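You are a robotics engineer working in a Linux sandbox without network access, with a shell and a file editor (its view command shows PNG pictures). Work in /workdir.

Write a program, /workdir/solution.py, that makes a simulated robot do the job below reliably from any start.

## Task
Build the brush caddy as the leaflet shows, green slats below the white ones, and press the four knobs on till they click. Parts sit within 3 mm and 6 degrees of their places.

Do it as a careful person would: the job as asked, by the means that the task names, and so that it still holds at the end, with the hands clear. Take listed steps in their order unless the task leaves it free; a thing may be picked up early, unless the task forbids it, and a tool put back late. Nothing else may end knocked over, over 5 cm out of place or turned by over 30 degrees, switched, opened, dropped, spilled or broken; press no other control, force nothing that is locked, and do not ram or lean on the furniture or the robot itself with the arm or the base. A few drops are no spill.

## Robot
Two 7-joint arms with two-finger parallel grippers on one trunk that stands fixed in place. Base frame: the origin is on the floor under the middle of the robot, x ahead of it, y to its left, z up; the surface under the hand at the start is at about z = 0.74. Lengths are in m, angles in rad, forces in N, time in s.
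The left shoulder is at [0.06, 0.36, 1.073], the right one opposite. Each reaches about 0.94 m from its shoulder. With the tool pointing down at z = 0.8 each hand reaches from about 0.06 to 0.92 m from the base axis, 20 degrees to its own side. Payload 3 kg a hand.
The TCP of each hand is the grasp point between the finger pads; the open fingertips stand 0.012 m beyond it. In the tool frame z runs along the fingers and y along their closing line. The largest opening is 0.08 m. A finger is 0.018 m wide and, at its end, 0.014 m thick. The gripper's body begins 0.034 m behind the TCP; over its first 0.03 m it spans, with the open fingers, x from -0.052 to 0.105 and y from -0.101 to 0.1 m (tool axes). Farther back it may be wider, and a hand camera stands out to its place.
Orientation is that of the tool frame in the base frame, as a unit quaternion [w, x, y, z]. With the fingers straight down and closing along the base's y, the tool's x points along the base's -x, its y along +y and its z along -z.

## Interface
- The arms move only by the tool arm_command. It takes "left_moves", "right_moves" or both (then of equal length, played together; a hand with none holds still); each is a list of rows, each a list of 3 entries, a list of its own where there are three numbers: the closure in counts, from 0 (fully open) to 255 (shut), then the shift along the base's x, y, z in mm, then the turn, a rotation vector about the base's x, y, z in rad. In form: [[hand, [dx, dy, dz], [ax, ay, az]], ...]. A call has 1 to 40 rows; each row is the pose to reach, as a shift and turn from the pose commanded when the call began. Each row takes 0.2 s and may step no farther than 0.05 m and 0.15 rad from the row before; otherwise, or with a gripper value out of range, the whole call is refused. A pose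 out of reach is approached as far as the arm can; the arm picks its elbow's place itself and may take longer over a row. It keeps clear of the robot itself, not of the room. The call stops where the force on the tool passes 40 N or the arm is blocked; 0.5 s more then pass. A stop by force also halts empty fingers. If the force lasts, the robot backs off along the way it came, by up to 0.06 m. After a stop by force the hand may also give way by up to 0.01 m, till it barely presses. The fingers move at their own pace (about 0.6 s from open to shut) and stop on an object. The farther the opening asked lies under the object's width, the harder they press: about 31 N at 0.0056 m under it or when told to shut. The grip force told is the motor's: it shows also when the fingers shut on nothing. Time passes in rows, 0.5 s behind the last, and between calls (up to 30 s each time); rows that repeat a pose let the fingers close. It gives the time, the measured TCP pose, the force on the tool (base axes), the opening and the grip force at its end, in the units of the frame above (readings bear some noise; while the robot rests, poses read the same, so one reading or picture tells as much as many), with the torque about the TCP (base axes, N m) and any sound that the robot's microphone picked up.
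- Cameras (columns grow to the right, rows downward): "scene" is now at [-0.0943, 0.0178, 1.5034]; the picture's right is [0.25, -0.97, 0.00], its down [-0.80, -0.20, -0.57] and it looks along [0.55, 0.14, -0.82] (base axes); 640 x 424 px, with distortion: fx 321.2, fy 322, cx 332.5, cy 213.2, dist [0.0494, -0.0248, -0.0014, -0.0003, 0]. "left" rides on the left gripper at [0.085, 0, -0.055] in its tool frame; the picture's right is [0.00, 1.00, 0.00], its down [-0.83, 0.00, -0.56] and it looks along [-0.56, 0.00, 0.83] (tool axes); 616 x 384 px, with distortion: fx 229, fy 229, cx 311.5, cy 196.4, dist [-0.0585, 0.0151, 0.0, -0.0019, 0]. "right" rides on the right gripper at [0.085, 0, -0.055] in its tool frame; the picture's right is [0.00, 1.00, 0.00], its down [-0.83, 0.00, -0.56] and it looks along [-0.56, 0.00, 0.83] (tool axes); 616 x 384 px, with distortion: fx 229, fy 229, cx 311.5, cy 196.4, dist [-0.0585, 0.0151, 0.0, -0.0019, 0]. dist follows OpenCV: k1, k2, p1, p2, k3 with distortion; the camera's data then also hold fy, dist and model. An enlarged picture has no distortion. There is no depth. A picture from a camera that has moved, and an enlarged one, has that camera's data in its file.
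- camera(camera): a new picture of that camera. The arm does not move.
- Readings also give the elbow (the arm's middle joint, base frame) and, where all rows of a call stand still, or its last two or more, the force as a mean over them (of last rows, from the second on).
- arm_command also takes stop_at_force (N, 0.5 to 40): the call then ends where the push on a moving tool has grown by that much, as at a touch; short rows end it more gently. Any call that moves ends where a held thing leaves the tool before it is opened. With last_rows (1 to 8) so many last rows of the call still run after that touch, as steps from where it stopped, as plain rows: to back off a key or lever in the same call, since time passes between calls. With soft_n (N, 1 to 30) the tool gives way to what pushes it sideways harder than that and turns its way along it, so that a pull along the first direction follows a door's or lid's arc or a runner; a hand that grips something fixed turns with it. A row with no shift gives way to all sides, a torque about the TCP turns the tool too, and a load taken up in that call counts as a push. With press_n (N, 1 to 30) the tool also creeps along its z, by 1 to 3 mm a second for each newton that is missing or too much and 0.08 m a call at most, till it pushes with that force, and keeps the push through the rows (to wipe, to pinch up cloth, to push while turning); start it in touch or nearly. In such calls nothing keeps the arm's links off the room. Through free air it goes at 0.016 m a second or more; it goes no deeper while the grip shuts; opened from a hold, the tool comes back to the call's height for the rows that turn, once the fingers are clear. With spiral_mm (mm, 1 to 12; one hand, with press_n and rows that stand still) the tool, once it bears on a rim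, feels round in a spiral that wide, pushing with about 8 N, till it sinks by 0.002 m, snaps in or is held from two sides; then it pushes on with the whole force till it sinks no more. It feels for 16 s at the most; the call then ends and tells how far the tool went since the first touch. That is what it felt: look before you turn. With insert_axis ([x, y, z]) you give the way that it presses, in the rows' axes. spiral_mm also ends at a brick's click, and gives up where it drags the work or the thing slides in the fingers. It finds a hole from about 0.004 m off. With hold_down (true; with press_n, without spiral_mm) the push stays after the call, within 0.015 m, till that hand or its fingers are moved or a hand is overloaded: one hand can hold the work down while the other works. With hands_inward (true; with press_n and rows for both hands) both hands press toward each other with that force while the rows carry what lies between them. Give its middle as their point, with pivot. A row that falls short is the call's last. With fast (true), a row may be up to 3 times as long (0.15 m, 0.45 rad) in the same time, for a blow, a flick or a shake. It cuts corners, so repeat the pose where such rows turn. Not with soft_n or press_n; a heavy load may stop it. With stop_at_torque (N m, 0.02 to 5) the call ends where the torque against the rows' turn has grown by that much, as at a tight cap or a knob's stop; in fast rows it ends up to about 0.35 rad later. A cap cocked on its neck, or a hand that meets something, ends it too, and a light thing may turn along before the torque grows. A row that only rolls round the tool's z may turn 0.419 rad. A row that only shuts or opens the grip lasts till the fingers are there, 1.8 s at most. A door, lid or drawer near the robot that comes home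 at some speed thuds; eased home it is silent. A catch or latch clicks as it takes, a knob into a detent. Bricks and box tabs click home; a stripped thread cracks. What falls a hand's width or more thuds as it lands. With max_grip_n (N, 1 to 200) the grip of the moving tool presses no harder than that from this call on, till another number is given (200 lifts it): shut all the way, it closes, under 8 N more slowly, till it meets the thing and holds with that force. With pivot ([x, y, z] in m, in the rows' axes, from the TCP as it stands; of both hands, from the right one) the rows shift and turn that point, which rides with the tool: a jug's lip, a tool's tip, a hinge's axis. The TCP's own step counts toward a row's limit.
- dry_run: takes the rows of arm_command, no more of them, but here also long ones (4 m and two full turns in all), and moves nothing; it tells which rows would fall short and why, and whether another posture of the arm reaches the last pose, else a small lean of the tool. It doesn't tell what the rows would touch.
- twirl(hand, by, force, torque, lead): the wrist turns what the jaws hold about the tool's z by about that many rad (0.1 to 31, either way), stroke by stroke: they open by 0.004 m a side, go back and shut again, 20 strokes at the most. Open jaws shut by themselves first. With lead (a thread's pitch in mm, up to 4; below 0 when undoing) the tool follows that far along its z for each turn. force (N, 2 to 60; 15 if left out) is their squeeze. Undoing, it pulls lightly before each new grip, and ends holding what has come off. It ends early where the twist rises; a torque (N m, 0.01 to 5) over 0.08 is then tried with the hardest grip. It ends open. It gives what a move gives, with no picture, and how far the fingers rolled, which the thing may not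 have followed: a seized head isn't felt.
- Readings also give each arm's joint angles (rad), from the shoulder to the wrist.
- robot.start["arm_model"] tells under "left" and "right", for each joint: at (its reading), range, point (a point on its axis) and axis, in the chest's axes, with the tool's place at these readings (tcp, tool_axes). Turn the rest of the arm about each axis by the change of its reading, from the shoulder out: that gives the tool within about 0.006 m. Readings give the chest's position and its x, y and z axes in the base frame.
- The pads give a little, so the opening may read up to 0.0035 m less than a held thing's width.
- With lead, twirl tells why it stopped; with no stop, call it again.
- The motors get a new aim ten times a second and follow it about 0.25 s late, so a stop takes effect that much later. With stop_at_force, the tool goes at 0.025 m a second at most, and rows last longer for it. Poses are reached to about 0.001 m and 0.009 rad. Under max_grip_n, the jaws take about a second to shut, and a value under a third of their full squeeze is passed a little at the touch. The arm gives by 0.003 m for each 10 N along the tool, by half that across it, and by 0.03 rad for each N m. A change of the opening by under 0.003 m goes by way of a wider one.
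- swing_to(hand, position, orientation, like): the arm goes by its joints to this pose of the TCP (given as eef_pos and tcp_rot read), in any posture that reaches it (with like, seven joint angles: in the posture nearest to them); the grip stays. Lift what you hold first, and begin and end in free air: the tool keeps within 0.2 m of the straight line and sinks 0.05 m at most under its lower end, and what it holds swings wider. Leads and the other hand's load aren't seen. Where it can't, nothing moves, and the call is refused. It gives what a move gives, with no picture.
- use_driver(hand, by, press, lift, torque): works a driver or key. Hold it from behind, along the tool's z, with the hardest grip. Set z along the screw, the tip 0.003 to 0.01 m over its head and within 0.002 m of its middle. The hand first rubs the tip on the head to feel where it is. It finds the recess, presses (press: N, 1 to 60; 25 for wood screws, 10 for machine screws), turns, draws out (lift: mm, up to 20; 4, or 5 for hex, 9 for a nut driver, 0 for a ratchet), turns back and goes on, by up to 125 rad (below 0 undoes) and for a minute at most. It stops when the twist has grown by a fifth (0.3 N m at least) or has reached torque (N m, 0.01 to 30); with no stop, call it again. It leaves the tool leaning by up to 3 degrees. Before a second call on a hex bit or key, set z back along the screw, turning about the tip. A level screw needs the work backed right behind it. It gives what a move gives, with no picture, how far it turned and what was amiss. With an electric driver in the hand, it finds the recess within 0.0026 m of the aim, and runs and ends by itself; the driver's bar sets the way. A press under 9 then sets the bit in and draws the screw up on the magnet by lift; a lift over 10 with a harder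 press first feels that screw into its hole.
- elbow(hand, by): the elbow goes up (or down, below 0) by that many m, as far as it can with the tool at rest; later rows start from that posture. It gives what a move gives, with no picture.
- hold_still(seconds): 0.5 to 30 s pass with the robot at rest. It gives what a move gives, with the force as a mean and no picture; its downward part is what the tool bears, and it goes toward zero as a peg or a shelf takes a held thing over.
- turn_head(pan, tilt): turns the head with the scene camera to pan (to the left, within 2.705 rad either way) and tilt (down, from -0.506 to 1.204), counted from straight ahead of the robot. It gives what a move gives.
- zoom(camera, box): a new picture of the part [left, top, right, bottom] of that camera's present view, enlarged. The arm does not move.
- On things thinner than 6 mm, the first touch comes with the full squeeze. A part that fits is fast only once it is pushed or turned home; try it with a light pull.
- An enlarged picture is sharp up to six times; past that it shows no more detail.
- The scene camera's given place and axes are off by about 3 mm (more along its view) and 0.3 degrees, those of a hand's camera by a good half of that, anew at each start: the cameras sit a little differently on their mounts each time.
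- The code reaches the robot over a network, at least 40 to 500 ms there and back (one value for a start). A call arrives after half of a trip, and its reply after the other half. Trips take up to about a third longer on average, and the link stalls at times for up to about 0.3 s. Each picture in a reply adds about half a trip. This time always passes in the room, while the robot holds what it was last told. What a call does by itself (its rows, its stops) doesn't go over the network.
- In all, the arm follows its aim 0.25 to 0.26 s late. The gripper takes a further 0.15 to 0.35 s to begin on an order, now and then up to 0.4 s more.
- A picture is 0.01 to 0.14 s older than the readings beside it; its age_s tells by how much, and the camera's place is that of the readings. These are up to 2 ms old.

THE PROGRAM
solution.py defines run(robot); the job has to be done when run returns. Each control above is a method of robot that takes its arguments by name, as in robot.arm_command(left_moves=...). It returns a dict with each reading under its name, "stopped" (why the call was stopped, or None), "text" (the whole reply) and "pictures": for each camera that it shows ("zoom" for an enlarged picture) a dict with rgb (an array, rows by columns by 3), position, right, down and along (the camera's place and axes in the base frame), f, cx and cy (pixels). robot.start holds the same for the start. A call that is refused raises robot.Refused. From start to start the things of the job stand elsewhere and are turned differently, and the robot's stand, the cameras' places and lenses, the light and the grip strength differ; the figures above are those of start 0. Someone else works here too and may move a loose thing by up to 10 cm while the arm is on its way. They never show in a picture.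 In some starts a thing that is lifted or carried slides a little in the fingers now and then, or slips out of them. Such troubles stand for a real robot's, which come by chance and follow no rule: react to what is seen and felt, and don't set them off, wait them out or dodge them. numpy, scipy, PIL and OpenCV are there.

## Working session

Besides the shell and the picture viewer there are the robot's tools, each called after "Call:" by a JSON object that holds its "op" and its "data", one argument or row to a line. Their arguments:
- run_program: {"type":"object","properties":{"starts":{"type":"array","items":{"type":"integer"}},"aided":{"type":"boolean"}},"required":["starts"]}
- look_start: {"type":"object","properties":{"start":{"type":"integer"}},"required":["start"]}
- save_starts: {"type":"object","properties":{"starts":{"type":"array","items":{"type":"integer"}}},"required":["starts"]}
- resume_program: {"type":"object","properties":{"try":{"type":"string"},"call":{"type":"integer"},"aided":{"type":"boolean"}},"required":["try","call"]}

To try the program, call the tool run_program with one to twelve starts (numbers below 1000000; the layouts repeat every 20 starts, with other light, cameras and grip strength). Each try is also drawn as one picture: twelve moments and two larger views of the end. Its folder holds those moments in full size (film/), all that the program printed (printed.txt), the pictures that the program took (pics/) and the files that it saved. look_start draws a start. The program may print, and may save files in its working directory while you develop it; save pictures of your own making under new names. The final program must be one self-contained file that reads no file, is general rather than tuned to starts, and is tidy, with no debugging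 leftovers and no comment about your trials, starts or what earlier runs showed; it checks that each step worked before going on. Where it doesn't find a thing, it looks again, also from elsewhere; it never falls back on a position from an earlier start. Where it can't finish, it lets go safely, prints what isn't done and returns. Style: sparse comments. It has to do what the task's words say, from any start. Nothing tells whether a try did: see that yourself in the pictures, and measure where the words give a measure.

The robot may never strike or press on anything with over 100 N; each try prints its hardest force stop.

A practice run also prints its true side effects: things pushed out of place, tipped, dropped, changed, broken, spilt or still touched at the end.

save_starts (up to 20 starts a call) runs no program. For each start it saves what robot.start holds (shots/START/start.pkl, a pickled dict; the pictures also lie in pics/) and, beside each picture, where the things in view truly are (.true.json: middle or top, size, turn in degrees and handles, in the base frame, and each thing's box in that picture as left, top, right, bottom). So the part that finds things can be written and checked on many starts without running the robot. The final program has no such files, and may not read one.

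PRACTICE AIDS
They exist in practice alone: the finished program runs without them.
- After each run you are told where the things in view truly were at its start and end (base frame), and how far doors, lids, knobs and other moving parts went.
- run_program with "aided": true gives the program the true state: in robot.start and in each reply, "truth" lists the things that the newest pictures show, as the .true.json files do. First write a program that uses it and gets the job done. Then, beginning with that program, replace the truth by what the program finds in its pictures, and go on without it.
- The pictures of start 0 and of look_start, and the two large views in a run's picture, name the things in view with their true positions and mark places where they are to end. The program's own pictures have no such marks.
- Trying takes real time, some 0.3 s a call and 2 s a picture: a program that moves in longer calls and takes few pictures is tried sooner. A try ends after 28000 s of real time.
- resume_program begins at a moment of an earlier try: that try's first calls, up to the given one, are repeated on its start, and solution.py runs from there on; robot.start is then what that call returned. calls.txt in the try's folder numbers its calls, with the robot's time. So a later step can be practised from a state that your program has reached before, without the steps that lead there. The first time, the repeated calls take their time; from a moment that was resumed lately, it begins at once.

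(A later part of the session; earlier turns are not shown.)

```bash
cd /workdir && cat src/50_arm.py src/60_plan.py
```

```text
# ---------------------------------------------------------------- arms

class Trouble(Exception):
    pass


def skew(v):
    return np.cross(np.eye(3), v)


def orient(tilt, yaw):
    """Tool axes for a lean away from straight down (a level rotation vector) and a yaw."""
    return rot(tilt) @ rot(np.multiply.outer(yaw, Z)) @ DOWN


def split(R):
    z = R[..., 2]
    tilt = unit(np.cross(-Z, z)) * np.arccos(np.clip(-z[..., 2:], -1, 1))
    flat = rot(-tilt) @ R @ DOWN
    return tilt, np.arctan2(flat[..., 1, 0], flat[..., 0, 0])


class Arm:
    EASY = np.array([0, 0, 0, 2.0, 0, 1.2, 0])
    PULL = np.array([0, 0, 0.5, 0, 0.1, 0, 0])
    ALONG = np.array([0.3, 0.65, 1, 1.25, 1.5, 1.75, 2, 3])
    GIRTH = np.array([0.1, 0.1, 0.12, 0.1, 0.1, 0.11, 0.11, 0.07])

    def __init__(self, model, chest, axes):
        self.at, self.range = np.array(model["at"]), np.array(model["range"])
        self.points = apply(chest, np.array(model["point"]))
        self.axes = np.array(model["axis"]) @ chest[:3, :3].T
        self.tool = frame(apply(chest, np.array([model["tcp"]]))[0], axes)
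        self.pan, self.roll = np.sign(self.axes[0, 2]), np.sign(self.axes[6] @ axes[:, 2])

    def forward(self, q):
        T, points, axes = np.tile(np.eye(4), (len(q), 1, 1)), [], []
        for p, a, angle in zip(self.points, self.axes, (q - self.at).T[..., None, None]):
            points.append(T[:, :3, :3] @ p + T[:, :3, 3])
            axes.append(T[:, :3, :3] @ a)
            K = skew(unit(a))
            R = np.eye(3) + np.sin(angle) * K + (1 - np.cos(angle)) * (K @ K)
            T = T @ frame(p - R @ p, R)
        return T @ self.tool, np.stack(points, 1), np.stack(axes, 1)

    def limbs(self, q):
        """Middles of balls, GIRTH in radius, that fill the arm from the shoulder to the wrist."""
        tool, points, _ = self.forward(q)
        chain = np.stack([points[:, 1], points[:, 3], points[:, 4], tool[:, :3, 3] - 0.21 * tool[:, :3, 2]], 1)
        return np.maximum(1 - np.abs(self.ALONG[:, None] - np.arange(4)), 0) @ chain

    def heading(self, T):
        wrist = T[..., :3, 3] - 0.2 * T[..., :3, 2] - self.points[0]
        return np.arctan2(wrist[..., 1], wrist[..., 0])

    def solve(self, T):
        """Joint angles for the poses, and by how much each stays inside the joints' ranges."""
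        low, high = self.range.T
        middle = self.range[6].mean()
        q = np.tile(self.EASY, (len(T), 1))
        q[:, 0] = self.pan * self.heading(T)
        q[:, 6] = self.roll * (self.heading(T) - split(T[:, :3, :3])[1])
        for _ in range(18):
            tool, points, axes = self.forward(q)
            miss = np.hstack([T[:, :3, 3] - tool[:, :3, 3],
                              0.3 * rotvec(T[:, :3, :3] @ np.swapaxes(tool[:, :3, :3], 1, 2))])
            Jt = np.concatenate([np.cross(axes, tool[:, None, :3, 3] - points), 0.3 * axes], 2)
            J = np.swapaxes(Jt, 1, 2)
            wish = self.PULL * (self.EASY - q)
            step = wish + (Jt @ np.linalg.solve(J @ Jt + 2e-4 * np.eye(6), miss[..., None] - J @ wish[..., None]))[..., 0]
            q += step / np.maximum(np.abs(step).max(1, keepdims=True) / 0.4, 1)
            q[:, :6] = np.clip(q[:, :6], low[:6], high[:6])
        q[:, 6] = (q[:, 6] - middle + np.pi) % (2 * np.pi) + middle - np.pi
        room = np.minimum(q - np.maximum(low, [-2, -2, -2, 0.45, -2, 0.15, -9]), high - q).min(1)
        return q, np.where(np.linalg.norm(miss, axis=1) < 2 * MM, room, -1)

    def coordinates(self, T, roll=None):
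        """Place, lean and yaw, the yaw counted so that the wrist can turn from one pose to another."""
        roll = self.solve(T[None])[0][0, 6] if roll is None else roll
        tilt, yaw = split(T[:3, :3])
        near = self.heading(T) - self.roll * roll
        return np.r_[T[:3, 3], tilt, near + (yaw - near + np.pi) % (2 * np.pi) - np.pi]


def limb_gap(a, b):
    return (np.linalg.norm(a[:, :, None] - b[:, None], axis=3) - Arm.GIRTH[:, None] - Arm.GIRTH).min((1, 2))


def limb_room(limbs, room):
    """Free distance between the forearm and the table or the boxes."""
    balls = limbs[:, 3:]
    free = np.minimum(room.distance(balls.reshape(-1, 3)).reshape(balls.shape[:2]), balls[..., 2] - TABLE)
    return (free - Arm.GIRTH[3:]).min(1)


def poses(coordinates):
    return frame(coordinates[..., :3], orient(coordinates[..., 3:6], coordinates[..., 6]))


def glide(stops, pace=0.046, swing=0.13):
    """Poses one row apart through the given coordinates, easing into and out of each."""
    out = [stops[:1]]
    for a, b in zip(stops, stops[1:]):
        d = b - a
        n = max(np.linalg.norm(d[:3]) / pace, np.linalg.norm(d[3:]) / swing)
        if n > 0.01:
            k = np.arange(int(np.ceil(n)) + (2 if n > 1 else 0))
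            speed = np.minimum(np.minimum(k + 1, len(k) - k) / 3, 1)
            out.append(a + (np.cumsum(speed) / speed.sum())[:, None] * d)
    return poses(np.concatenate(out[1:] or out))


def line(A, B, pace, swing=0.03):
    far, angle = apart(A, B)
    n = int(np.ceil(max(far / pace, angle / swing, 1)))
    share = np.arange(1, n + 1)[:, None] / n
    return frame(A[:3, 3] + share * (B - A)[:3, 3], rot(share * rotvec(B[:3, :3] @ A[:3, :3].T)) @ A[:3, :3])


def counts(opening):
    return int(np.clip(round(255 * (1 - opening / 0.08)), 0, 255))


class Rig:
    """The robot: its readings, plain moves and pictures."""

    def __init__(self, robot):
        self.robot, self.read, self.settled = robot, dict(robot.start), True
        self.closure = {h: counts(self.width(h)) for h in HANDS}
        self.bias = {h: np.eye(4) for h in HANDS}
        self.mounts = {h: np.eye(4) for h in HANDS}
        self.scatter = {h: np.zeros(3) for h in HANDS}
        self.lens = {h: robot.start["pictures"][h] for h in HANDS}
        chest = frame(self.read["chest position"], np.array(self.read["chest axes"]).T)
        self.arms = {h: Arm(self.read["arm_model"][h], chest, self.pose(h)[:3, :3]) for h in HANDS}

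    def reading(self, hand):
        w, *v = self.read[f"{hand}_tcp_rot"]
        return frame(self.read[f"{hand}_eef_pos"], Rotation.from_quat([*v, w]).as_matrix())

    def pose(self, hand):
        return self.reading(hand) @ self.bias[hand]

    def coordinates(self, hand):
        return self.arms[hand].coordinates(self.pose(hand), self.read[f"{hand}_joint angles"][6])

    def width(self, hand):
        return self.read[f"{hand}_grip_width"]

    def force(self, hand):
        return np.array(self.read[f"{hand}_wrist_force"])

    def rows(self, hand, start, path):
        turns = rotvec(path[:, :3, :3] @ start[:3, :3].T)
        shifts = (path[:, :3, 3] - start[:3, 3]) / MM
        return [[self.closure[hand], d.tolist(), a.tolist()] for d, a in zip(shifts, turns)]

    def call(self, control, **arguments):
        reply = getattr(self.robot, control)(**arguments)
        self.read.update(reply)
        self.settled = control == "hold_still"
        return reply["stopped"]

    def follow(self, paths, **options):
        """Plays the hands' paths from where they are; tells why that was stopped, if it was."""
        start = {h: shifted(self.pose(h), -self.scatter[h]) for h in paths}
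        total, stopped = max(map(len, paths.values())), None
        rest = {h: path[np.minimum(np.arange(total), len(path) - 1)] for h, path in paths.items()}
        while total and not stopped:
            rows = {h: self.rows(h, start[h], path[:40]) for h, path in rest.items()}
            n = min(next((k for k, row in enumerate(r) if np.linalg.norm(row[2]) > 2.8), len(r)) for r in rows.values())
            stopped = self.call("arm_command", **{f"{h}_moves": r[:n] for h, r in rows.items()}, **options)
            start = {h: path[n - 1] for h, path in rest.items()}
            rest, total = {h: path[n:] for h, path in rest.items()}, total - n
        for h, path in paths.items():  # half of a slow move's miss is chance and must not be corrected
            miss = (self.pose(h) - path[-1])[:3, 3]
            self.scatter[h] = miss / 2 * ("soft_n" in options and not stopped and np.linalg.norm(miss) < 1.5 * MM)
        return stopped

    def jaws(self, hand, opening):
        self.closure[hand] = counts(opening)
        return self.call("arm_command", **{f"{hand}_moves": [[self.closure[hand], [0, 0, 0], [0, 0, 0]]]})

    def settle(self):
        if not self.settled:
            self.call("hold_still", seconds=0.5)

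    def picture(self, hand, points=None):
        """A view from the hand's camera, enlarged round the given points."""
        self.settle()
        lens = self.lens[hand]
        size = np.array(lens["rgb"].shape[1::-1], float)
        low, high = np.zeros(2), size
        if points is not None:
            Q = apply(inv(self.pose(hand) @ CAMERA), points)
            uv = np.clip(lens["f"] * Q[:, :2] / np.maximum(Q[:, 2:], 0.01) + [lens["cx"], lens["cy"]], 0, size)
            half = size / 2 * np.clip(((np.ptp(uv, axis=0) + 16) / size).max(), 0.25, 1)
            middle = np.clip((uv.min(0) + uv.max(0)) / 2, half, size - half)
            low, high = middle - half, middle + half
        shot = self.robot.zoom(camera=hand, box=np.r_[low, high].round().astype(int).tolist())["pictures"]["zoom"]
        other = OTHER[hand]
        view = View(shot, hand, self.mounts, None)
        self.bias[hand] = inv(self.reading(hand)) @ view.told @ inv(CAMERA)
        view.screen = Boxes.join([Boxes.join([WRIST, fingers(self.width(hand)).grown(1.5 * MM)]).at(self.pose(hand)),
                                  gripper(self.width(other)).at(self.pose(other))])
        return view


# ---------------------------------------------------------------- grips and plans

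SPARE = 3.5 * MM
BERTH = 18 * MM
NEVER = 1e6


class Grips:
    """All ways to hold a shape: tool frames in its frame. Grips of one kind differ only by a symmetry."""

    def __init__(self, shape, ways):
        ways = [(T, w * MM, cost) for T, w, cost in ways if gripper(w * MM + 2 * SPARE).at(T).gap(shape.hull) > 2 * MM]
        T, width, cost = map(np.array, zip(*ways))
        n = len(shape.same)
        self.shape, self.kinds = shape, len(T)
        self.T = (shape.same[:, None] @ T).reshape(-1, 4, 4)
        self.width, self.cost = np.tile(width, n), np.tile(cost, n).astype(float)
        self.kind = np.tile(np.arange(len(T)), n)

    def beside(self, k, others):
        """Clearance between a hand at grip k and a second one that comes to one of the other grips."""
        backs = frame([[0, 0, 0], [0, 0, -0.03]])
        first = Boxes.join([gripper(self.width[k] + 2 * SPARE).at(self.T[k] @ back) for back in backs])
        gap = np.zeros(len(others))
        for w in np.unique(self.width[others]):
            some = self.width[others] == w
            gap[some] = gripper(w + 2 * SPARE).at(self.T[others[some]] @ backs[:, None]).gap(first, 0.015).min(0)
        return gap


def way(basis, x, z, lean, width, cost):
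    """A grip from above, closing along y, in the given basis of the part's frame."""
    return basis @ frame([x * MM, 0, z * MM]) @ turn(Y, lean) @ frame(R=DOWN), width, cost + (lean / 25) ** 2


def tips(lean):
    return 12 * np.cos(lean * DEG) + 7 * abs(np.sin(lean * DEG)) + 1.8


def board_grips(shape, basis, reach, height, pitch):
    offsets = np.linspace(-reach, reach, 2 * round(reach / pitch) + 1)
    ways = [way(basis, x, height / 2 - 4, lean, 12, (x / 35) ** 2) for x in offsets for lean in range(-30, 31, 10)]
    ways += [way(basis, s * (reach + 4), height / 2 - 7, s * lean, 12, 2) for s in (-1, 1) for lean in (40, 50, 60, 68)]
    ways += [way(basis @ turn(X, 90), x, tips(lean) - 6, lean, height, (x / 55) ** 2)
             for x in offsets for lean in range(-40, 41, 10)]
    return Grips(shape, ways)


def post_grips():
    ways = [way(turn(Z, yaw), 0, 35.5, lean, 30, 0) for yaw in range(0, 360, 90) for lean in range(-30, 31, 15)]
    ways += [way(turn(Z, yaw), 0, z, lean, 30, cost - (lean / 25) ** 2) for yaw in range(0, 360, 90) for z in (30, 10)
             for lean, cost in ((45, 4), (-45, 4), (60, 5), (-60, 5), (90, 3), (-90, 3))]
    return Grips(POST, ways)


def handle_grips():
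    ways = [way(np.eye(4), x, 146, lean, 12, (x / 12) ** 2) for x in range(-30, 31, 15) for lean in range(-30, 31, 15)]
    ways += [way(turn(X, side), x, 0, lean, 16.5, 3) for side in (90, -90) for x in (-22, 0, 22) for lean in (-20, 0, 20)]
    return Grips(HANDLE, [(shifted(T, 143.7 * MM * Z - T[:3, 2] * 8 * MM) if w != 12 else T, w, c) for T, w, c in ways])


GRIPS = {POST: post_grips(), HANDLE: handle_grips(), RAIL: board_grips(RAIL, turn(X, 90), 60, 30, 10),
         LONG: board_grips(LONG, np.eye(4), 64, 35, 11), SHORT: board_grips(SHORT, np.eye(4), 31, 35, 10),
         KNOB: Grips(KNOB, [way(np.eye(4), 0, tips(lean) - 9.5, lean, 24, 0) for lean in range(-42, 43, 14)])}


class Slot:
    """A part's place in the floor's frame. entry: how far it slides in; slack: how far it may slide by itself."""

    def __init__(self, shape, colour, place, yaw, entry, slack):
        self.shape, self.colour, self.thing = shape, colour, None
        self.T = frame(np.array(place) * MM) @ turn(Z, yaw)
        self.entry, self.slack = entry * MM, slack * MM

    def __str__(self):
        return str(Thing(self.shape, self.colour, None))


def leaflet_steps():
    corners = [(-PEG_X, -PEG_Y, 0), (PEG_X, -PEG_Y, 90), (PEG_X, PEG_Y, 180), (-PEG_X, PEG_Y, 270)]

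    def slats(colour, z):
        return [Slot(shape, colour, (s * x, s * y, z), yaw, POST_TOP - z + 21, 24 if colour == "green" else 12)
                for shape, x, y, yaw in ((LONG, 0, PEG_Y, 0), (SHORT, PEG_X, 0, 90)) for s in (-1, 1)]

    return [[Slot(POST, "wood", (x, y, DECK + 42.5), yaw, 106, 12) for x, y, yaw in corners],
            slats("green", DECK + 21), slats("white", DECK + 63),
            [Slot(HANDLE, "wood", (0, 0, 0), 0, POST_TOP, 1)],
            [Slot(RAIL, "green", (s * PEG_X, 0, POST_TOP + 6), 90, 21, 3) for s in (-1, 1)],
            [Slot(KNOB, "white", (x, y, POST_TOP + 22), 0, 9, 0) for x, y, _ in corners]]


def tight(gap, least, ample):
    return np.where(gap < least, NEVER, 3 * ramp(gap, ample, least) ** 2)


def obstacles(things, without=()):
    return Boxes.join([hulls(things, without), BASES])


def clearance(tools, opening, room):
    """Free distance round the hand at each pose, the body being given a wider berth than the fingers."""
    body = Boxes.join([WRIST, LENS]).grown(2 * MM).at(tools)
    jaws = fingers(opening).at(tools)
    gap = np.minimum(body.gap(room, 0.01), jaws.gap(room, 0.01))
    gap = np.minimum(gap, body.lowest() - TABLE)
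    return np.where(jaws.lowest() < TABLE + 0.8 * MM, -1, gap)


def strain(arm, tools, room):
    """What it costs an arm to be at each pose."""
    if not len(tools):
        return np.zeros(0)
    q, play = arm.solve(tools)
    across = tools[:, 1, 3] * -np.sign(arm.points[0, 1])
    return tight(play, 0.1, 0.4) + tight(limb_room(arm.limbs(q), room), 0, 0.02) + 4 * ramp(across, 0.15, 0.5)


def access(grips, T, room, spare):
    """What it costs to come to each grip on a part at T from straight above."""
    tools = T @ grips.T
    cost = grips.cost + NEVER * (tools[:, 2, 2] > -0.3)
    for w in np.unique(grips.width):
        some = np.flatnonzero((grips.width == w) & (cost < NEVER))
        if len(some):
            column = shifted(tools[some], np.array([0, 0.02, 0.05, 0.1])[:, None, None] * Z)
            cost[some] += tight(clearance(column, w + 2 * spare, room).min(0), 1.2 * MM, 8 * MM)
    return cost


def reached(arms, cost, tools, room, rise):
    some = np.flatnonzero(cost < NEVER)
    out = {h: cost.copy() for h in HANDS}
    for h in HANDS:
        out[h][some] += np.maximum(*(strain(arms[h], shifted(tools[some], Z * up), room) for up in (0, rise)))
    return out


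def pick_costs(arms, thing, things):
    """For each hand, the cost of taking the thing by each grip."""
    grips, room = GRIPS[thing.shape], obstacles(things, [thing])
    return reached(arms, access(grips, thing.T, room, SPARE), thing.T @ grips.T, room, 0.1)


class Seating:
    """The cost of putting a part into a slot by each grip, and how far above its seat it is then let go."""

    def __init__(self, arms, slot, floor, things):
        self.grips, room = GRIPS[slot.shape], obstacles(things)
        shorts = np.array([s for s in (0, 3, 6, 10, 14, 19, 24) if s * MM <= slot.slack]) * MM
        costs = np.array([access(self.grips, shifted(floor.T @ slot.T, s * Z), room, 3 * MM) + s / (8 * MM) for s in shorts])
        self.short = shorts[costs.argmin(0)]
        self.cost = reached(arms, costs.min(0), floor.T @ slot.T @ self.grips.T, room, slot.entry + 0.03)
        self.ends = {h: c.reshape(-1, self.grips.kinds).min(0)[self.grips.kind] for h, c in self.cost.items()}

    def grip_like(self, hand, k):
        return np.where(self.grips.kind == self.grips.kind[k], self.cost[hand], np.inf).argmin()


def meeting(arms, shape, held, things):
    """For pairs of grips, one for each hand: the cost of passing the part between them, and its pose then."""
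    left, right = held["left"], held["right"]
    middle = (left + right)[:, :3, 3] / 2
    across = unit((left - right)[:, :3, 3] - 0.2 * (left - right)[:, :3, 2])
    ahead = unit(np.cross((left + right)[:, :3, 2] + 0.01 * left[:, :3, 0], across))
    basis = inv(frame(middle, np.stack([ahead, across, np.cross(ahead, across)], -1)))
    spots = itertools.product((0.34, 0.42, 0.5), (-0.12, 0, 0.12), (0.9, 0.95, 1.0)) if len(left) == 1 else [(0.42, 0, 1.0)]
    grid = np.array([(*p, yaw, pitch) for p in spots for yaw in (-20, 0, 20) for pitch in (0, 20, 40)])
    T = frame(grid[:, :3], Rotation.from_euler("ZY", grid[:, 3:], degrees=True).as_matrix())[:, None] @ basis
    floor, room = next(t for t in things if t.shape is FLOOR), obstacles(things)
    cost = (np.abs(grid[:, 3:]).sum(1) / 80 + (grid[:, 2] - 0.9) * 8 + np.abs(grid[:, 1]) * 2
            + 2 * ramp(np.linalg.norm(grid[:, :2] - floor.T[:2, 3], axis=1), 0.22, 0.08))
    cost = cost[:, None] + tight(shape.hull.at(T).gap(room), 0.025, 0.03)
    limbs = {}
    for back, h in itertools.product((0.09, 0), HANDS):
        tools = (T @ held[h] @ frame([0, 0, -back])).reshape(-1, 4, 4)
        more = tight(gripper(0.05).at(tools).gap(room), 0.025, 0.03) + strain(arms[h], tools, room) / 2
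        cost += more.reshape(cost.shape)
        limbs[h] = arms[h].limbs(arms[h].solve(tools)[0])
    cost += tight(limb_gap(*limbs.values()), 0.01, 0.05).reshape(cost.shape)
    return cost.min(0), T[cost.argmin(0), np.arange(len(left))]


def passes(arms, shape, hand, starts, ends, things, many):
    """The likeliest passes from this hand to the other: their costs and the two grips."""
    grips = GRIPS[shape]
    usable, pairs = np.flatnonzero(ends < NEVER / 2), []
    for k in np.argsort(starts)[:30]:
        if starts[k] < NEVER / 2 and len(usable):
            cost = starts[k] + ends[usable] + tight(grips.beside(k, usable), 4 * MM, 12 * MM) + 6
            cost += 3 * ramp(grips.T[usable, :3, 2] @ grips.T[k, :3, 2], 0, -1)
            pairs += [(cost[j], k, usable[j]) for j in np.argsort(cost)[:many] if cost[j] < NEVER / 2]
    if not pairs:
        return []
    cost, k, j = map(np.array, zip(*sorted(pairs)[:80]))
    cost += meeting(arms, shape, {hand: grips.T[k], OTHER[hand]: grips.T[j]}, things)[0]
    return sorted(p for p in zip(cost, k, j) if p[0] < NEVER / 2)


def relay(arms, shape, hand, starts, ends, things, depth):
    """The cheapest way from a grip of this hand to one that seats the part: its cost and each hand with its grip."""
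    grips, other = GRIPS[shape], OTHER[hand]
    k = (starts + ends[hand]).argmin()
    best = starts[k] + ends[hand][k], [(hand, k)]
    if depth and best[0] > starts.min() + ends[other].min() + 8:
        for cost, k, j in passes(arms, shape, hand, starts, ends[other], things, 8)[:1]:
            best = min(best, (cost, [(hand, k), (other, j)]))
    if depth > 1 and best[0] > NEVER / 2 > ends[hand].min():
        first = {}
        for cost, k, j in passes(arms, shape, hand, starts, grips.cost / 8, things, 40):
            first.setdefault(j, (cost, k))
        middle = np.array([first.get(j, (NEVER,))[0] for j in range(len(starts))])
        for cost, j, last in passes(arms, shape, other, middle, ends[hand], things, 8)[:1]:
            best = cost, [(hand, first[j][1]), (other, j), (hand, last)]
    return best
```

```bash
cd /workdir && cat src/70_job.py dev/hooks.py dev/build.py dev/tl.py dev/show.py
```

```text
# ---------------------------------------------------------------- moving about

PARKED = {h: frame([0.28, 0.56 * SIDE[h], 1.12], DOWN) for h in HANDS}
FINE = (4, 2.5, 1.5, 0.8, 0.5)


def look_pose(P, far, yaw, elevation):
    """The tool's pose that has its camera look at a point from that far, in that direction (degrees)."""
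    lens = turn(Z, yaw) @ turn(Y, elevation - np.arcsin(CAMERA[2, 2]) / DEG) @ frame(R=DOWN @ CAMERA[:3, :3])
    return shifted(lens, P - far * lens[:3, 2]) @ inv(CAMERA)


def around(things, margin):
    return hulls(things).grown(margin).corners().reshape(-1, 3)


class Mover:
    """Moves the hands, and what they hold, among the known things."""

    def __init__(self, robot):
        self.rig = Rig(robot)
        self.arms, self.things, self.held = self.rig.arms, [], {}

    def carry(self):
        for hand, (thing, G) in self.held.items():
            thing.T = self.rig.pose(hand) @ G

    def free(self, hand, path):
        """Free distance round the hand and its load at each pose."""
        other, load = OTHER[hand], [self.held[hand]] if hand in self.held else []
        room = Boxes.join([obstacles(self.things, [t for t, _ in load]), gripper(self.rig.width(other)).at(self.rig.pose(other))])
        body = Boxes.join([gripper(self.rig.width(hand)), *(t.shape.hull.at(G) for t, G in load)]).at(path)
        return np.minimum(body.gap(room), body.lowest() - TABLE)

    def clear_of(self, hand, T, least=0.0, way=Z):
        """The nearest pose from T along that way, at least that far, with free room all round."""
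        column = shifted(T, (least + np.arange(0, 0.2, 0.005))[:, None] * way)
        return column[np.argmax(self.free(hand, column) > BERTH)]

    def route(self, hand, goal):
        arm, other = self.arms[hand], OTHER[hand]
        a, b = self.rig.coordinates(hand), arm.coordinates(goal)
        far_limbs = self.arms[other].limbs(np.array([self.rig.read[f"{other}_joint angles"]]))
        room = obstacles(self.things)
        for via, height in itertools.product((None, (0.42, 0.2), (0.32, 0.42), (0.55, 0.35)), (0, 0.92, 0.98, 1.05, 1.12, 1.2)):
            level = max(height, a[2], b[2]) if height else max(min(a[2], b[2]), min(max(a[2], b[2]), 1.0))
            stops = [np.r_[c[:2], max(c[2], level), c[3:]] for c in (a, b)]
            if via:
                stops.insert(1, np.r_[via[0], via[1] * SIDE[hand], level, 0, 0, 0, (a[6] + b[6]) / 2])
            stops = np.array([a, *stops, b])
            fine = glide(stops, 0.02, 0.08)
            q, play = arm.solve(fine)
            limbs = arm.limbs(q)
            if (play.min() > 0.03 and np.abs(np.diff(q[:, 6])).max(initial=0) < 1 and limb_room(limbs, room).min() > -0.005
                    and limb_gap(limbs, far_limbs).min() > 0 and self.free(hand, fine).min() > BERTH - 5 * MM):
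                return glide(stops)
        return None

    def travel(self, hand, goal):
        far, angle = apart(self.rig.pose(hand), goal)
        if far < 0.01 and angle < 0.05:
            return
        self.back_off(hand)
        easy = self.arms[hand].solve(self.rig.pose(hand)[None])[0][0]
        if np.abs(easy - self.rig.read[f"{hand}_joint angles"]).max() > 0.9:
            self.rig.call("elbow", hand=hand, by=0.3)
            note("  elbow", np.abs(easy - self.rig.read[f"{hand}_joint angles"]).max())
        path = self.route(hand, goal)
        if path is None:
            raise Trouble(f"the {hand} hand has no free way")
        stopped = self.rig.follow({hand: path})
        self.rig.settle()
        self.carry()
        far, angle = apart(self.rig.pose(hand), goal)
        note("  travel", hand, len(path), goal[:3, 3], "off", far / MM, angle / DEG, "dq", np.abs(self.arms[hand].solve(goal[None])[0][0] - self.rig.read[f"{hand}_joint angles"]).max())
        if stopped or far > 0.015 or angle > 0.08:
            raise Trouble(f"the {hand} hand did not get through ({stopped})")

    def ease(self, hand, goal, way=Z, pace=4 * MM, guard=6, tip=np.zeros(3)):
        """A slow move onto a line along that way and on to the goal; tells whether it got there untouched."""
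        now = self.rig.pose(hand)
        if apart(now, goal)[1] < 0.7 * DEG:
            goal = frame(goal[:3, 3] + (goal - now)[:3, :3] @ tip, now[:3, :3])
        onto = shifted(goal, way * ((now - goal)[:3, 3] @ way))
        path = np.concatenate([line(now, onto, pace)[:-1], line(onto, goal, pace)])
        stopped = self.rig.follow({hand: path}, soft_n=30, stop_at_force=guard)
        self.carry()
        return not stopped

    def back_off(self, hand, least=0.0, way=Z):
        T = self.rig.pose(hand)
        if least or self.free(hand, T) < BERTH - 4 * MM:
            if not self.ease(hand, self.clear_of(hand, T, least, way), way, 5 * MM, 12):
                raise Trouble(f"the {hand} hand caught on something")

    def park(self, hand):
        self.travel(hand, PARKED[hand])

    def picture(self, hand, points=None):
        view = self.rig.picture(hand, points)
        self.carry()
        return view

    def glance(self, hand, points, far, yaws, elevation):
        """A picture of the points from about one of these directions; None if the hand gets to no such place."""
        P = (points.min(0) + points.max(0)) / 2
        grid = np.array(list(itertools.product(yaws, range(-45, 46, 15), range(-30, 31, 15), (1, 1.3))))
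        grid = grid[(elevation + grid[:, 2] > 25) & (elevation + grid[:, 2] < 100)]
        tools = np.array([look_pose(P, far * more, yaw + aside, elevation + up) for yaw, aside, up, more in grid])
        cost = (np.linalg.norm(grid[:, 1:3], axis=1) / 10 + grid[:, 3] * 5 + tight(self.free(hand, tools), 0.025, 0.03)
                + strain(self.arms[hand], tools, obstacles(self.things)))
        self.back_off(hand)
        for k in np.argsort(cost)[:8]:
            if cost[k] < NEVER / 2 and self.route(hand, tools[k]) is not None:
                self.travel(hand, tools[k])
                return self.picture(hand, points)
        return None


# ---------------------------------------------------------------- the job

class Job(Mover):
    def __init__(self, robot):
        super().__init__(robot)
        self.steps, self.floor = leaflet_steps(), None

    def caddy(self):
        return [self.floor, *(slot.thing for step in self.steps for slot in step if slot.thing)]

    def survey(self):
        """Pictures of the whole table from well above it."""
        def go(goals):
            paths = {h: glide(np.array([self.rig.coordinates(h), self.arms[h].coordinates(T)])) for h, T in goals.items()}
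            if self.rig.follow(paths):
                raise Trouble("the arms were stopped over the table")

        views = []
        go({h: frame([*self.rig.pose(h)[:2, 3], 1.12], DOWN) for h in HANDS})
        for x, y in ((0.36, 0.14), (0.62, 0.14), (0.62, -0.14), (0.36, -0.14)):
            go({h: look_pose(np.array([x, y + 0.28 * SIDE[h], 1.17]), 0, 0, 78) for h in HANDS})
            views += [self.picture(h) for h in HANDS]
        go(PARKED)
        return views

    def prepare(self):
        overview = self.survey()
        self.things = identify(overview, SETTING + PARTS, [])
        note("found", len(self.things), min(getattr(t, "fit", 1) for t in self.things))
        self.floor = next(t for t in self.things if t.shape is FLOOR)
        views = []
        for hand in HANDS:
            for far, yaw, elevation in ((0.36, 30, 85), (0.19, 10, 60), (0.19, -170, 60), (0.36, -150, 85)):
                views.append(self.glance(hand, around([self.floor], 0.005), far, [yaw * SIDE[hand]], elevation))
            self.park(hand)
        calibrate([v for v in views if v], self.floor, self.things, self.rig.mounts)
        note("calibrated", [bool(v) for v in views], *(delta(np.eye(4), self.rig.mounts[h]) for h in HANDS))
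        scan = Scan(overview)
        for thing in self.things:
            if thing.shape not in (FLOOR, HOLDER):
                settle_on(scan.near(thing), thing, self.things, (3, 2, 1.5), 0.005)

    def spot(self, view, thing):
        """Fits a loose thing to a close view; tells whether it is still about there."""
        start, tried = thing.T, []
        for yaw in range(0, 360, 90 if thing.shape is POST else 360):
            thing.T = start @ turn(Z, yaw)
            fit = settle_on([view], thing, self.things, FINE, 0.005)
            tried.append((agreement([view], thing, self.things), yaw, fit, thing.T))
        note("  spot", thing, [(round(a, 2), round(f, 2)) for a, _, f, _ in tried], delta(start, max(tried)[3]))
        _, _, fit, T = max(tried)
        thing.T = T if fit > 0.4 else start
        return fit > 0.4

    def fit_caddy(self, views):
        before = self.floor.T
        refine(views, self.caddy(), self.things, np.eye(3), np.array([0.003, 0.003, 0, 0, 0, 0.02]), FINE)
        note("  caddy", delta(before, self.floor.T), np.array(support(views, self.caddy(), self.things, np.eye(3), FLAT)))

    def fit_held(self, views, hand):
        thing, before = self.held[hand]
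        tool = self.rig.pose(hand)
        loose = np.array([0.004, 0.0005, 0.004, 0.005, 0.08, 0.005]) * [1, 1, 1, *[thing.shape is not KNOB] * 3]
        refine(views, [thing], self.things, tool[:3, :3], loose, FINE)
        self.held[hand] = thing, inv(tool) @ thing.T
        note("  held", delta(before, self.held[hand][1]), np.array(support(views, [thing], self.things, tool[:3, :3], IN_JAWS)))

    def close_on(self, hand, thing, k):
        grips = GRIPS[thing.shape]
        self.rig.jaws(hand, 0)
        note("  closed", self.rig.width(hand) / MM, self.rig.force(hand), delta(inv(grips.T[k]), inv(self.rig.pose(hand)) @ thing.T))
        if not -4.5 * MM < self.rig.width(hand) - grips.width[k] < 2 * MM:
            self.rig.jaws(hand, grips.width[k] + 2 * SPARE)
            raise Trouble(f"the grip on the {thing} failed")
        self.held[hand] = thing, inv(grips.T[k])

    def pick(self, hand, thing, k):
        """Takes the thing by that grip; gives up if it turns out to lie otherwise."""
        grips, planned = GRIPS[thing.shape], thing.T
        self.park(OTHER[hand])
        self.rig.closure[hand] = counts(grips.width[k] + 2 * SPARE)
        self.travel(hand, self.clear_of(hand, thing.T @ grips.T[k], 0.045))
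        if not self.spot(self.picture(hand, around([thing], 0.01)), thing):
            raise Trouble(f"the {thing} is not where it was")
        far, angle = apart(planned, thing.T)
        if far > 3 * MM or angle > 6 * DEG:
            return False
        goal = thing.T @ grips.T[k]
        if not self.ease(hand, goal):
            raise Trouble(f"something is in the way at the {thing}")
        if not self.spot(self.picture(hand, around([thing], 0.005)), thing):
            raise Trouble(f"the {thing} is not where it was")
        if apart(self.rig.pose(hand), thing.T @ grips.T[k])[0] > 1.2 * MM:
            self.ease(hand, thing.T @ grips.T[k])
        self.close_on(hand, thing, k)
        self.back_off(hand, 0.03)
        return True

    def hand_over(self, giver, k):
        taker = OTHER[giver]
        thing, G = self.held[giver]
        grips = GRIPS[thing.shape]
        others = [t for t in self.things if t is not thing]
        cost, T = meeting(self.arms, thing.shape, {giver: inv(G)[None], taker: grips.T[k][None]}, others)
        note("  meeting", cost, T[0, :3, 3])
        if cost[0] > NEVER / 2:
            raise Trouble(f"the hands cannot pass the {thing}")
        self.travel(giver, T[0] @ inv(G))
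        self.rig.closure[taker] = counts(grips.width[k] + 2 * SPARE)
        goal = thing.T @ grips.T[k]
        self.travel(taker, self.clear_of(taker, goal, 0.06, -goal[:3, 2]))
        for back in (0.03, 0):
            self.fit_held([self.picture(taker, around([thing], 0.01))], giver)
            goal = thing.T @ grips.T[k]
            if not self.ease(taker, goal @ frame([0, 0, -back]), goal[:3, 2]):
                raise Trouble(f"the hands touched while passing the {thing}")
        width = self.rig.width(giver)
        self.close_on(taker, thing, k)
        del self.held[giver]
        self.rig.jaws(giver, width + 2 * SPARE + 1 * MM)
        self.back_off(giver, 0.04, -self.rig.pose(giver)[:3, 2])
        self.park(giver)

    def seat(self, hand, k, slot, seating):
        thing, G = self.held[hand]
        grips, j = GRIPS[thing.shape], seating.grip_like(hand, k)
        self.held[hand] = thing, G @ grips.T[k] @ inv(grips.T[j])
        short = seating.short[j]

        def tool(height):
            return shifted(self.floor.T @ slot.T, height * Z) @ inv(self.held[hand][1])

        def height():
            return (thing.T - self.floor.T @ slot.T)[2, 3]

        self.travel(hand, self.clear_of(hand, tool(slot.entry), 0.015))
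        for above in (0.009, 0.004):
            view = self.picture(hand)
            self.fit_held([view], hand)
            self.fit_caddy([view])
            tip = apply(self.held[hand][1] @ inv(thing.T), np.r_[thing.centre()[:2], thing.hull().lowest()][None])[0]
            self.ease(hand, tool(slot.entry + above), tip=tip)
        note("  aimed", delta(tool(slot.entry + above), self.rig.pose(hand)))
        self.ease(hand, tool(short or -1.5 * MM), Z, 2.5 * MM, 4, tip)
        note("  down", height() / MM, "of", short / MM, self.rig.force(hand))
        if thing.shape is KNOB:
            for push in (10, 20, 30):
                self.rig.follow({hand: np.array([self.rig.pose(hand)] * 10)}, press_n=push, insert_axis=[0, 0, -1])
                self.carry()
                note("  press", push, height() / MM, self.rig.force(hand), self.rig.read["text"][-300:])
                if "click" in self.rig.read["text"]:
                    break
        elif height() > short + 3 * MM:
            raise Trouble(f"the {thing} does not go in")
        del self.held[hand]
        self.rig.jaws(hand, grips.width[j] + 6 * MM)
        slot.thing, thing.T = thing, self.floor.T @ slot.T
        self.back_off(hand, 0.03)
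        view = self.picture(hand)
        self.fit_caddy([view])
        refine([view], [thing], self.things, np.eye(3), np.array([1, 1, 4, 10, 10, 50]) * MM, FINE)
        note("  seated", delta(self.floor.T @ slot.T, thing.T), np.array(support([view], [thing], self.things, np.eye(3), (0, 1, 2))))
        thing.T = self.floor.T @ slot.T

    def fill(self, slot):
        while not slot.thing:
            seating = Seating(self.arms, slot, self.floor, self.things)
            parts = [t for t in self.things if t not in self.caddy() and (t.shape, t.colour) == (slot.shape, slot.colour)]
            starts = {t: pick_costs(self.arms, t, self.things) for t in parts}
            for depth in (1, 2):
                cost, chain, thing = min(((*relay(self.arms, t.shape, h, starts[t][h], seating.ends, [x for x in self.things if x is not t], depth), t)
                                          for t in parts for h in HANDS), key=lambda plan: plan[0])
                if cost < NEVER / 2:
                    break
            else:
                raise Trouble(f"no way to take a {slot}")
            note("PLAN", thing, thing.centre(), cost, chain)
            if self.pick(chain[0][0], thing, chain[0][1]):
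                for (giver, _), (_, k) in zip(chain, chain[1:]):
                    self.hand_over(giver, k)
                self.seat(*chain[-1], slot, seating)

    def build(self):
        self.prepare()
        for step in self.steps:
            for slot in step:
                self.fill(slot)


def run(robot):
    job = Job(robot)
    try:
        job.build()
    except Trouble as trouble:
        note("TROUBLE", trouble)
        print(trouble)
import pickle, time, traceback
np.set_printoptions(precision=2, suppress=True, linewidth=200, legacy="1.25")
_J = []
_N = dict(calls=0, pics=0)
def note(*a):
    f = lambda x: f"{x:.2f}" if isinstance(x, float) else str(x)
    with open('log.txt', 'a') as o:
        o.write(f"{_J[0].rig.read['clock']:7.1f} c{_N['calls']} p{_N['pics']} " + ' '.join(map(f, a)) + '\n')
def delta(A, B):
    D = inv(A) @ B
    return f"d{(D[:3, 3] / MM).round(1)} r{(rotvec(D[:3, :3]) / DEG).round(1)}"
def state(job):
    idx = lambda t: job.things.index(t) if t in job.things else None
    return dict(things=[(t.shape.name, t.colour, t.T.copy()) for t in job.things], mounts=dict(job.rig.mounts), bias=dict(job.rig.bias),
                closure=dict(job.rig.closure), slots=[idx(s.thing) for st in job.steps for s in st], calls=_N['calls'],
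                held={h: (idx(t), G) for h, (t, G) in job.held.items()},
                read={k: v for k, v in job.rig.read.items() if k not in ('pictures', 'truth')})
class _Spy:
    def __init__(s, robot):
        s.r, s.start, s.Refused = robot, robot.start, robot.Refused
    def __getattr__(s, k):
        def call(**kw):
            r = getattr(s.r, k)(**kw)
            _N['calls'] += 1
            if k == 'zoom':
                _N['pics'] += 1
                p = dict(r['pictures']['zoom']); p['rgb'] = cv2.imencode('.jpg', p['rgb'], [1, 95])[1]
                with open('shots.pkl', 'ab') as o:
                    pickle.dump(dict(state(_J[0]), pic=p, hand=kw['camera'], n=_N['pics']), o)
            elif r.get('stopped') or r.get('sound') or 'click' in r['text'] or 'thud' in r['text']:
                note('   >', k, {a: b for a, b in kw.items() if 'moves' not in a}, r.get('stopped'), '|', r.get('sound'), [r.get(h + '_wrist_force') for h in HANDS if h + '_moves' in kw])
            with open('replies.txt', 'a') as o:
                o.write(f"#{_N['calls']} {k} {({a: (len(b) if 'moves' in a else b) for a, b in kw.items()})}\n{r['text']}\n")
            return r
        return call
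_init = Job.__init__
def _spied(self, robot):
    _J[:] = [self]
    _init(self, _Spy(robot))
Job.__init__ = _spied
import sys,glob,re
src=''.join(open(f).read() for f in sorted(glob.glob('/workdir/src/*.py')))
if sys.argv[1:]==['final']:
    src=''.join(l for l in src.splitlines(True) if not l.lstrip().startswith(('note(','DEBUG')))
else:
    src+='\n\n'+open('/workdir/dev/hooks.py').read()+''.join('\n\n'+open(f).read() for f in sys.argv[1:])
open('/workdir/solution.py','w').write(src); compile(src,'solution.py','exec'); print(len(src.splitlines()),'lines')
import glob,pickle,sys,time
for f in sorted(glob.glob('/workdir/src/[1-6]*.py')): exec(compile(open(f).read(),f,'exec'))
np.set_printoptions(precision=2,suppress=True,linewidth=200)
def qpose(rd,h):
    q=rd[h+'_tcp_rot']; return frame(rd[h+'_eef_pos'],Rotation.from_quat(q[1:]+q[:1]).as_matrix())
def loadviews(D):
    mounts={c:np.eye(4) for c in ('left','right','scene')}; out=[]
    for v in D['views']:
        h=v['hand']; rd=v['read']; o=OTHER[h]
        scr=Boxes.join([Boxes.join([WRIST,fingers(rd[h+'_grip_width']).grown(1.5*MM)]).at(qpose(rd,h)) , gripper(rd[o+'_grip_width']).at(qpose(rd,o))])
        V=View(v['pic'],h,mounts,scr); V.tag=v['tag']; out.append(V)
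    return out,mounts
def truththings(tr):
    out=[]
    for t in tr:
        n=t['name']; c=np.array(t['centre']); R=turn(Z,t['yaw'])
        sh={'caddy floor':FLOOR,'grooved post':POST,'long slat':LONG,'short slat':SHORT,'handle board':HANDLE,'top rail':RAIL}[n]
        if sh is RAIL: R=R@turn(Z,90)
        if t['tilt']>45: R=R@turn(X,90)
        T=shifted(R,c-R[:3,:3]@sh.middle)
        out.append(Thing(sh,'wood' if sh in(FLOOR,POST,HANDLE) else 'green',T))
    return out
def draw(view,things,which=None,scale=1,crop=None):
    im=cv2.resize(np.clip(view.image,0,255).astype(np.uint8),None,fx=scale,fy=scale,interpolation=cv2.INTER_CUBIC)
    for t in (which or things):
        P,D,out,ol=view.edges(t,hulls(things,[t]))
        for (u,v),o in zip(view.project(P)[0],ol):
            cv2.circle(im,(int(((u+.5)*scale-.5)*16),int(((v+.5)*scale-.5)*16)),12,(255,0,0) if o else (0,200,255),-1,cv2.LINE_AA,4)
    return im
def save(name,ims,cols=2):
    h=max(i.shape[0] for i in ims); w=max(i.shape[1] for i in ims)
    W=np.zeros((h*((len(ims)+cols-1)//cols),w*cols,3),np.uint8)
    for k,i in enumerate(ims): W[k//cols*h:k//cols*h+i.shape[0],k%cols*w:k%cols*w+i.shape[1]]=i
    cv2.imwrite('/workdir/pics/'+name+'.png',W[:,:,::-1])
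def classim(v):
    c=v.colours; return (np.clip(c['green'][...,None]*[0,255,0]+c['wood'][...,None]*[255,120,0]+c['white'][...,None]*[255,255,255],0,255)).astype(np.uint8)
def dims(pairs,ncoef=None):
    # least-squares offset of each model face (folded by sign) from edge misses. pairs: (view, thing, things)
    rows=[];keys={}
    for v,t,th in pairs:
        m=v.match(t,hulls(th,[t]),1.0*MM)
        if not m: continue
        L=apply(inv(t.T),m['P']); g=m['pull']@t.T[:3,:3]; E=t.shape.edges
        idx=np.linalg.norm(L[:,None]-E[None,:,0],axis=2).argmin(1)
        for i,j in enumerate(idx):
            if m['clear'][i]<.15 or not m['outline'][i]: continue
            r={}
            for n in E[j,2:]:
                k=int(abs(n).argmax()); c=E[j,0,k]*1000
                fold=t.shape is POST or (k==2 and t.shape in (FLOOR,HANDLE,RACK,HOLDER,LEAFLET))
                key=('xyz'[k],round(c if fold else abs(c),1)); r[keys.setdefault(key,len(keys))]=g[i,k]*(1 if fold else np.sign(c))
            rows.append((r,m['miss'][i]*1000))
    A=np.zeros((len(rows),len(keys)));b=np.array([r[1] for r in rows])
    for i,(r,_) in enumerate(rows):
        for k,x in r.items(): A[i,k]=x
    w=np.ones(len(b))
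    for it in range(10):
        x=np.linalg.solve(A.T*w@A+.5*np.eye(len(keys)),A.T@(w*b)); w=1/(1+((b-A@x)/.25)**2)
    return ' '.join(f'{k[0]}{k[1]}:{x[i]:+.2f}({(A[:,i]**2).sum():.0f})' for k,i in sorted(keys.items()))
def rec(s): return pickle.load(open([f for f in sorted(glob.glob(f'/workdir/runs/0*_start{s}/data.pkl')) if '011_' not in f][-1],'rb'))
SH={s.name:s for s in (FLOOR,POST,LONG,SHORT,HANDLE,RAIL,KNOB,RACK,HOLDER,LEAFLET)}
def load(s): return [Thing(SH[n],c,T) for n,c,T in pickle.load(open(f'/workdir/pics/things{s}.pkl','rb'))]
def armsof(s):
    class R: start=rec(s)['start']
    return Rig(R).arms
def topmap(things,label,S=330):
    im=np.full((int(.85*S),int(1.3*S),3),60,np.uint8)
    px=lambda P:np.column_stack([(0.65-P[:,1])*S,(1.0-P[:,0])*S]).astype(np.int32)
    col=dict(green=(60,200,90),white=(240,240,240),wood=(200,140,70),card=(120,120,200))
    for t in sorted(things,key=lambda t:t.shape not in (LEAFLET,RACK,HOLDER,FLOOR)):
        for b in t.hull().corners():
            c=col[t.colour]
            if t.shape in(RACK,HOLDER): c=(110,60,40)
            cv2.fillConvexPoly(im,cv2.convexHull(px(b)),c)
    cv2.putText(im,label,(4,16),0,.55,(255,255,0),1); im[:,-1]=0; im[-1]=0
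    return im
def shots(run):
    out={}
    with open(glob.glob(f'/workdir/runs/{run}*/shots.pkl')[0],'rb') as f:
        while 1:
            try: d=pickle.load(f); out[d['n']]=d
            except EOFError: return out
def restore(d):
    h=d['hand']; o=OTHER[h]; rd=d['read']; p=dict(d['pic']); p['rgb']=cv2.imdecode(p['rgb'],1)
    v=View(p,h,d['mounts'],None); tool=v.told@inv(CAMERA)
    v.screen=Boxes.join([Boxes.join([WRIST,fingers(rd[h+'_grip_width']).grown(1.5*MM)]).at(tool),gripper(rd[o+'_grip_width']).at(qpose(rd,o)@d['bias'][o])])
    things=[Thing(SH[n],c,T) for n,c,T in d['things']]; v.tool=tool
    for hh,(i,G) in d['held'].items(): things[i].T=(tool if hh==h else qpose(rd,hh)@d['bias'][hh])@G
    return v,things
def delta(A, B):
    D = inv(A) @ B
    return f"d{(D[:3, 3] / MM).round(1)} r{(rotvec(D[:3, :3]) / DEG).round(1)}"
def draw(view,things,which=None,scale=1):
    im=cv2.resize(np.clip(view.image,0,255).astype(np.uint8),None,fx=scale,fy=scale,interpolation=cv2.INTER_CUBIC)
    for t in (things if which is None else which):
        P,D,out,ol=view.edges(t,Boxes.join([x.shape.body.at(x.T) if x.shape is not LEAFLET else x.hull() for x in things if x is not t]))
        for (u,v),o in zip(view.project(P)[0],ol):
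            cv2.circle(im,(int(((u+.5)*scale-.5)*16),int(((v+.5)*scale-.5)*16)),14,(255,0,0) if o else (0,200,255),-1,cv2.LINE_AA,4)
    return im
def replies(run):
    out=[]
    for blk in open(glob.glob(f'/workdir/runs/{run}*/replies.txt')[0]).read().split('\n#'):
        L=blk.split('\n'); d={'head':L[0]}
        for l in L[1:]:
            if ': ' in l:
                k,v=l.split(': ',1)
                try: d[k]=eval(v)
                except Exception: d[k]=v
        out.append(d)
    return out
# python3 dev/show.py RUN scale cols n1 n2 ...   (n with suffix r = raw)
exec(open('/workdir/dev/tl.py').read())
S=shots(sys.argv[1]); ims=[]
for a in sys.argv[4:]:
    v,things=restore(S[int(a.rstrip('r'))]); im=draw(v,things,[] if a[-1]=='r' else None); k=float(sys.argv[2])*616/im.shape[1]
    im=draw(v,things,[] if a[-1]=='r' else None,k); cv2.putText(im,a,(4,16),0,.55,(255,255,0),1); ims.append(im)
save('show',ims,int(sys.argv[3])); print(v.size,v.f)
```

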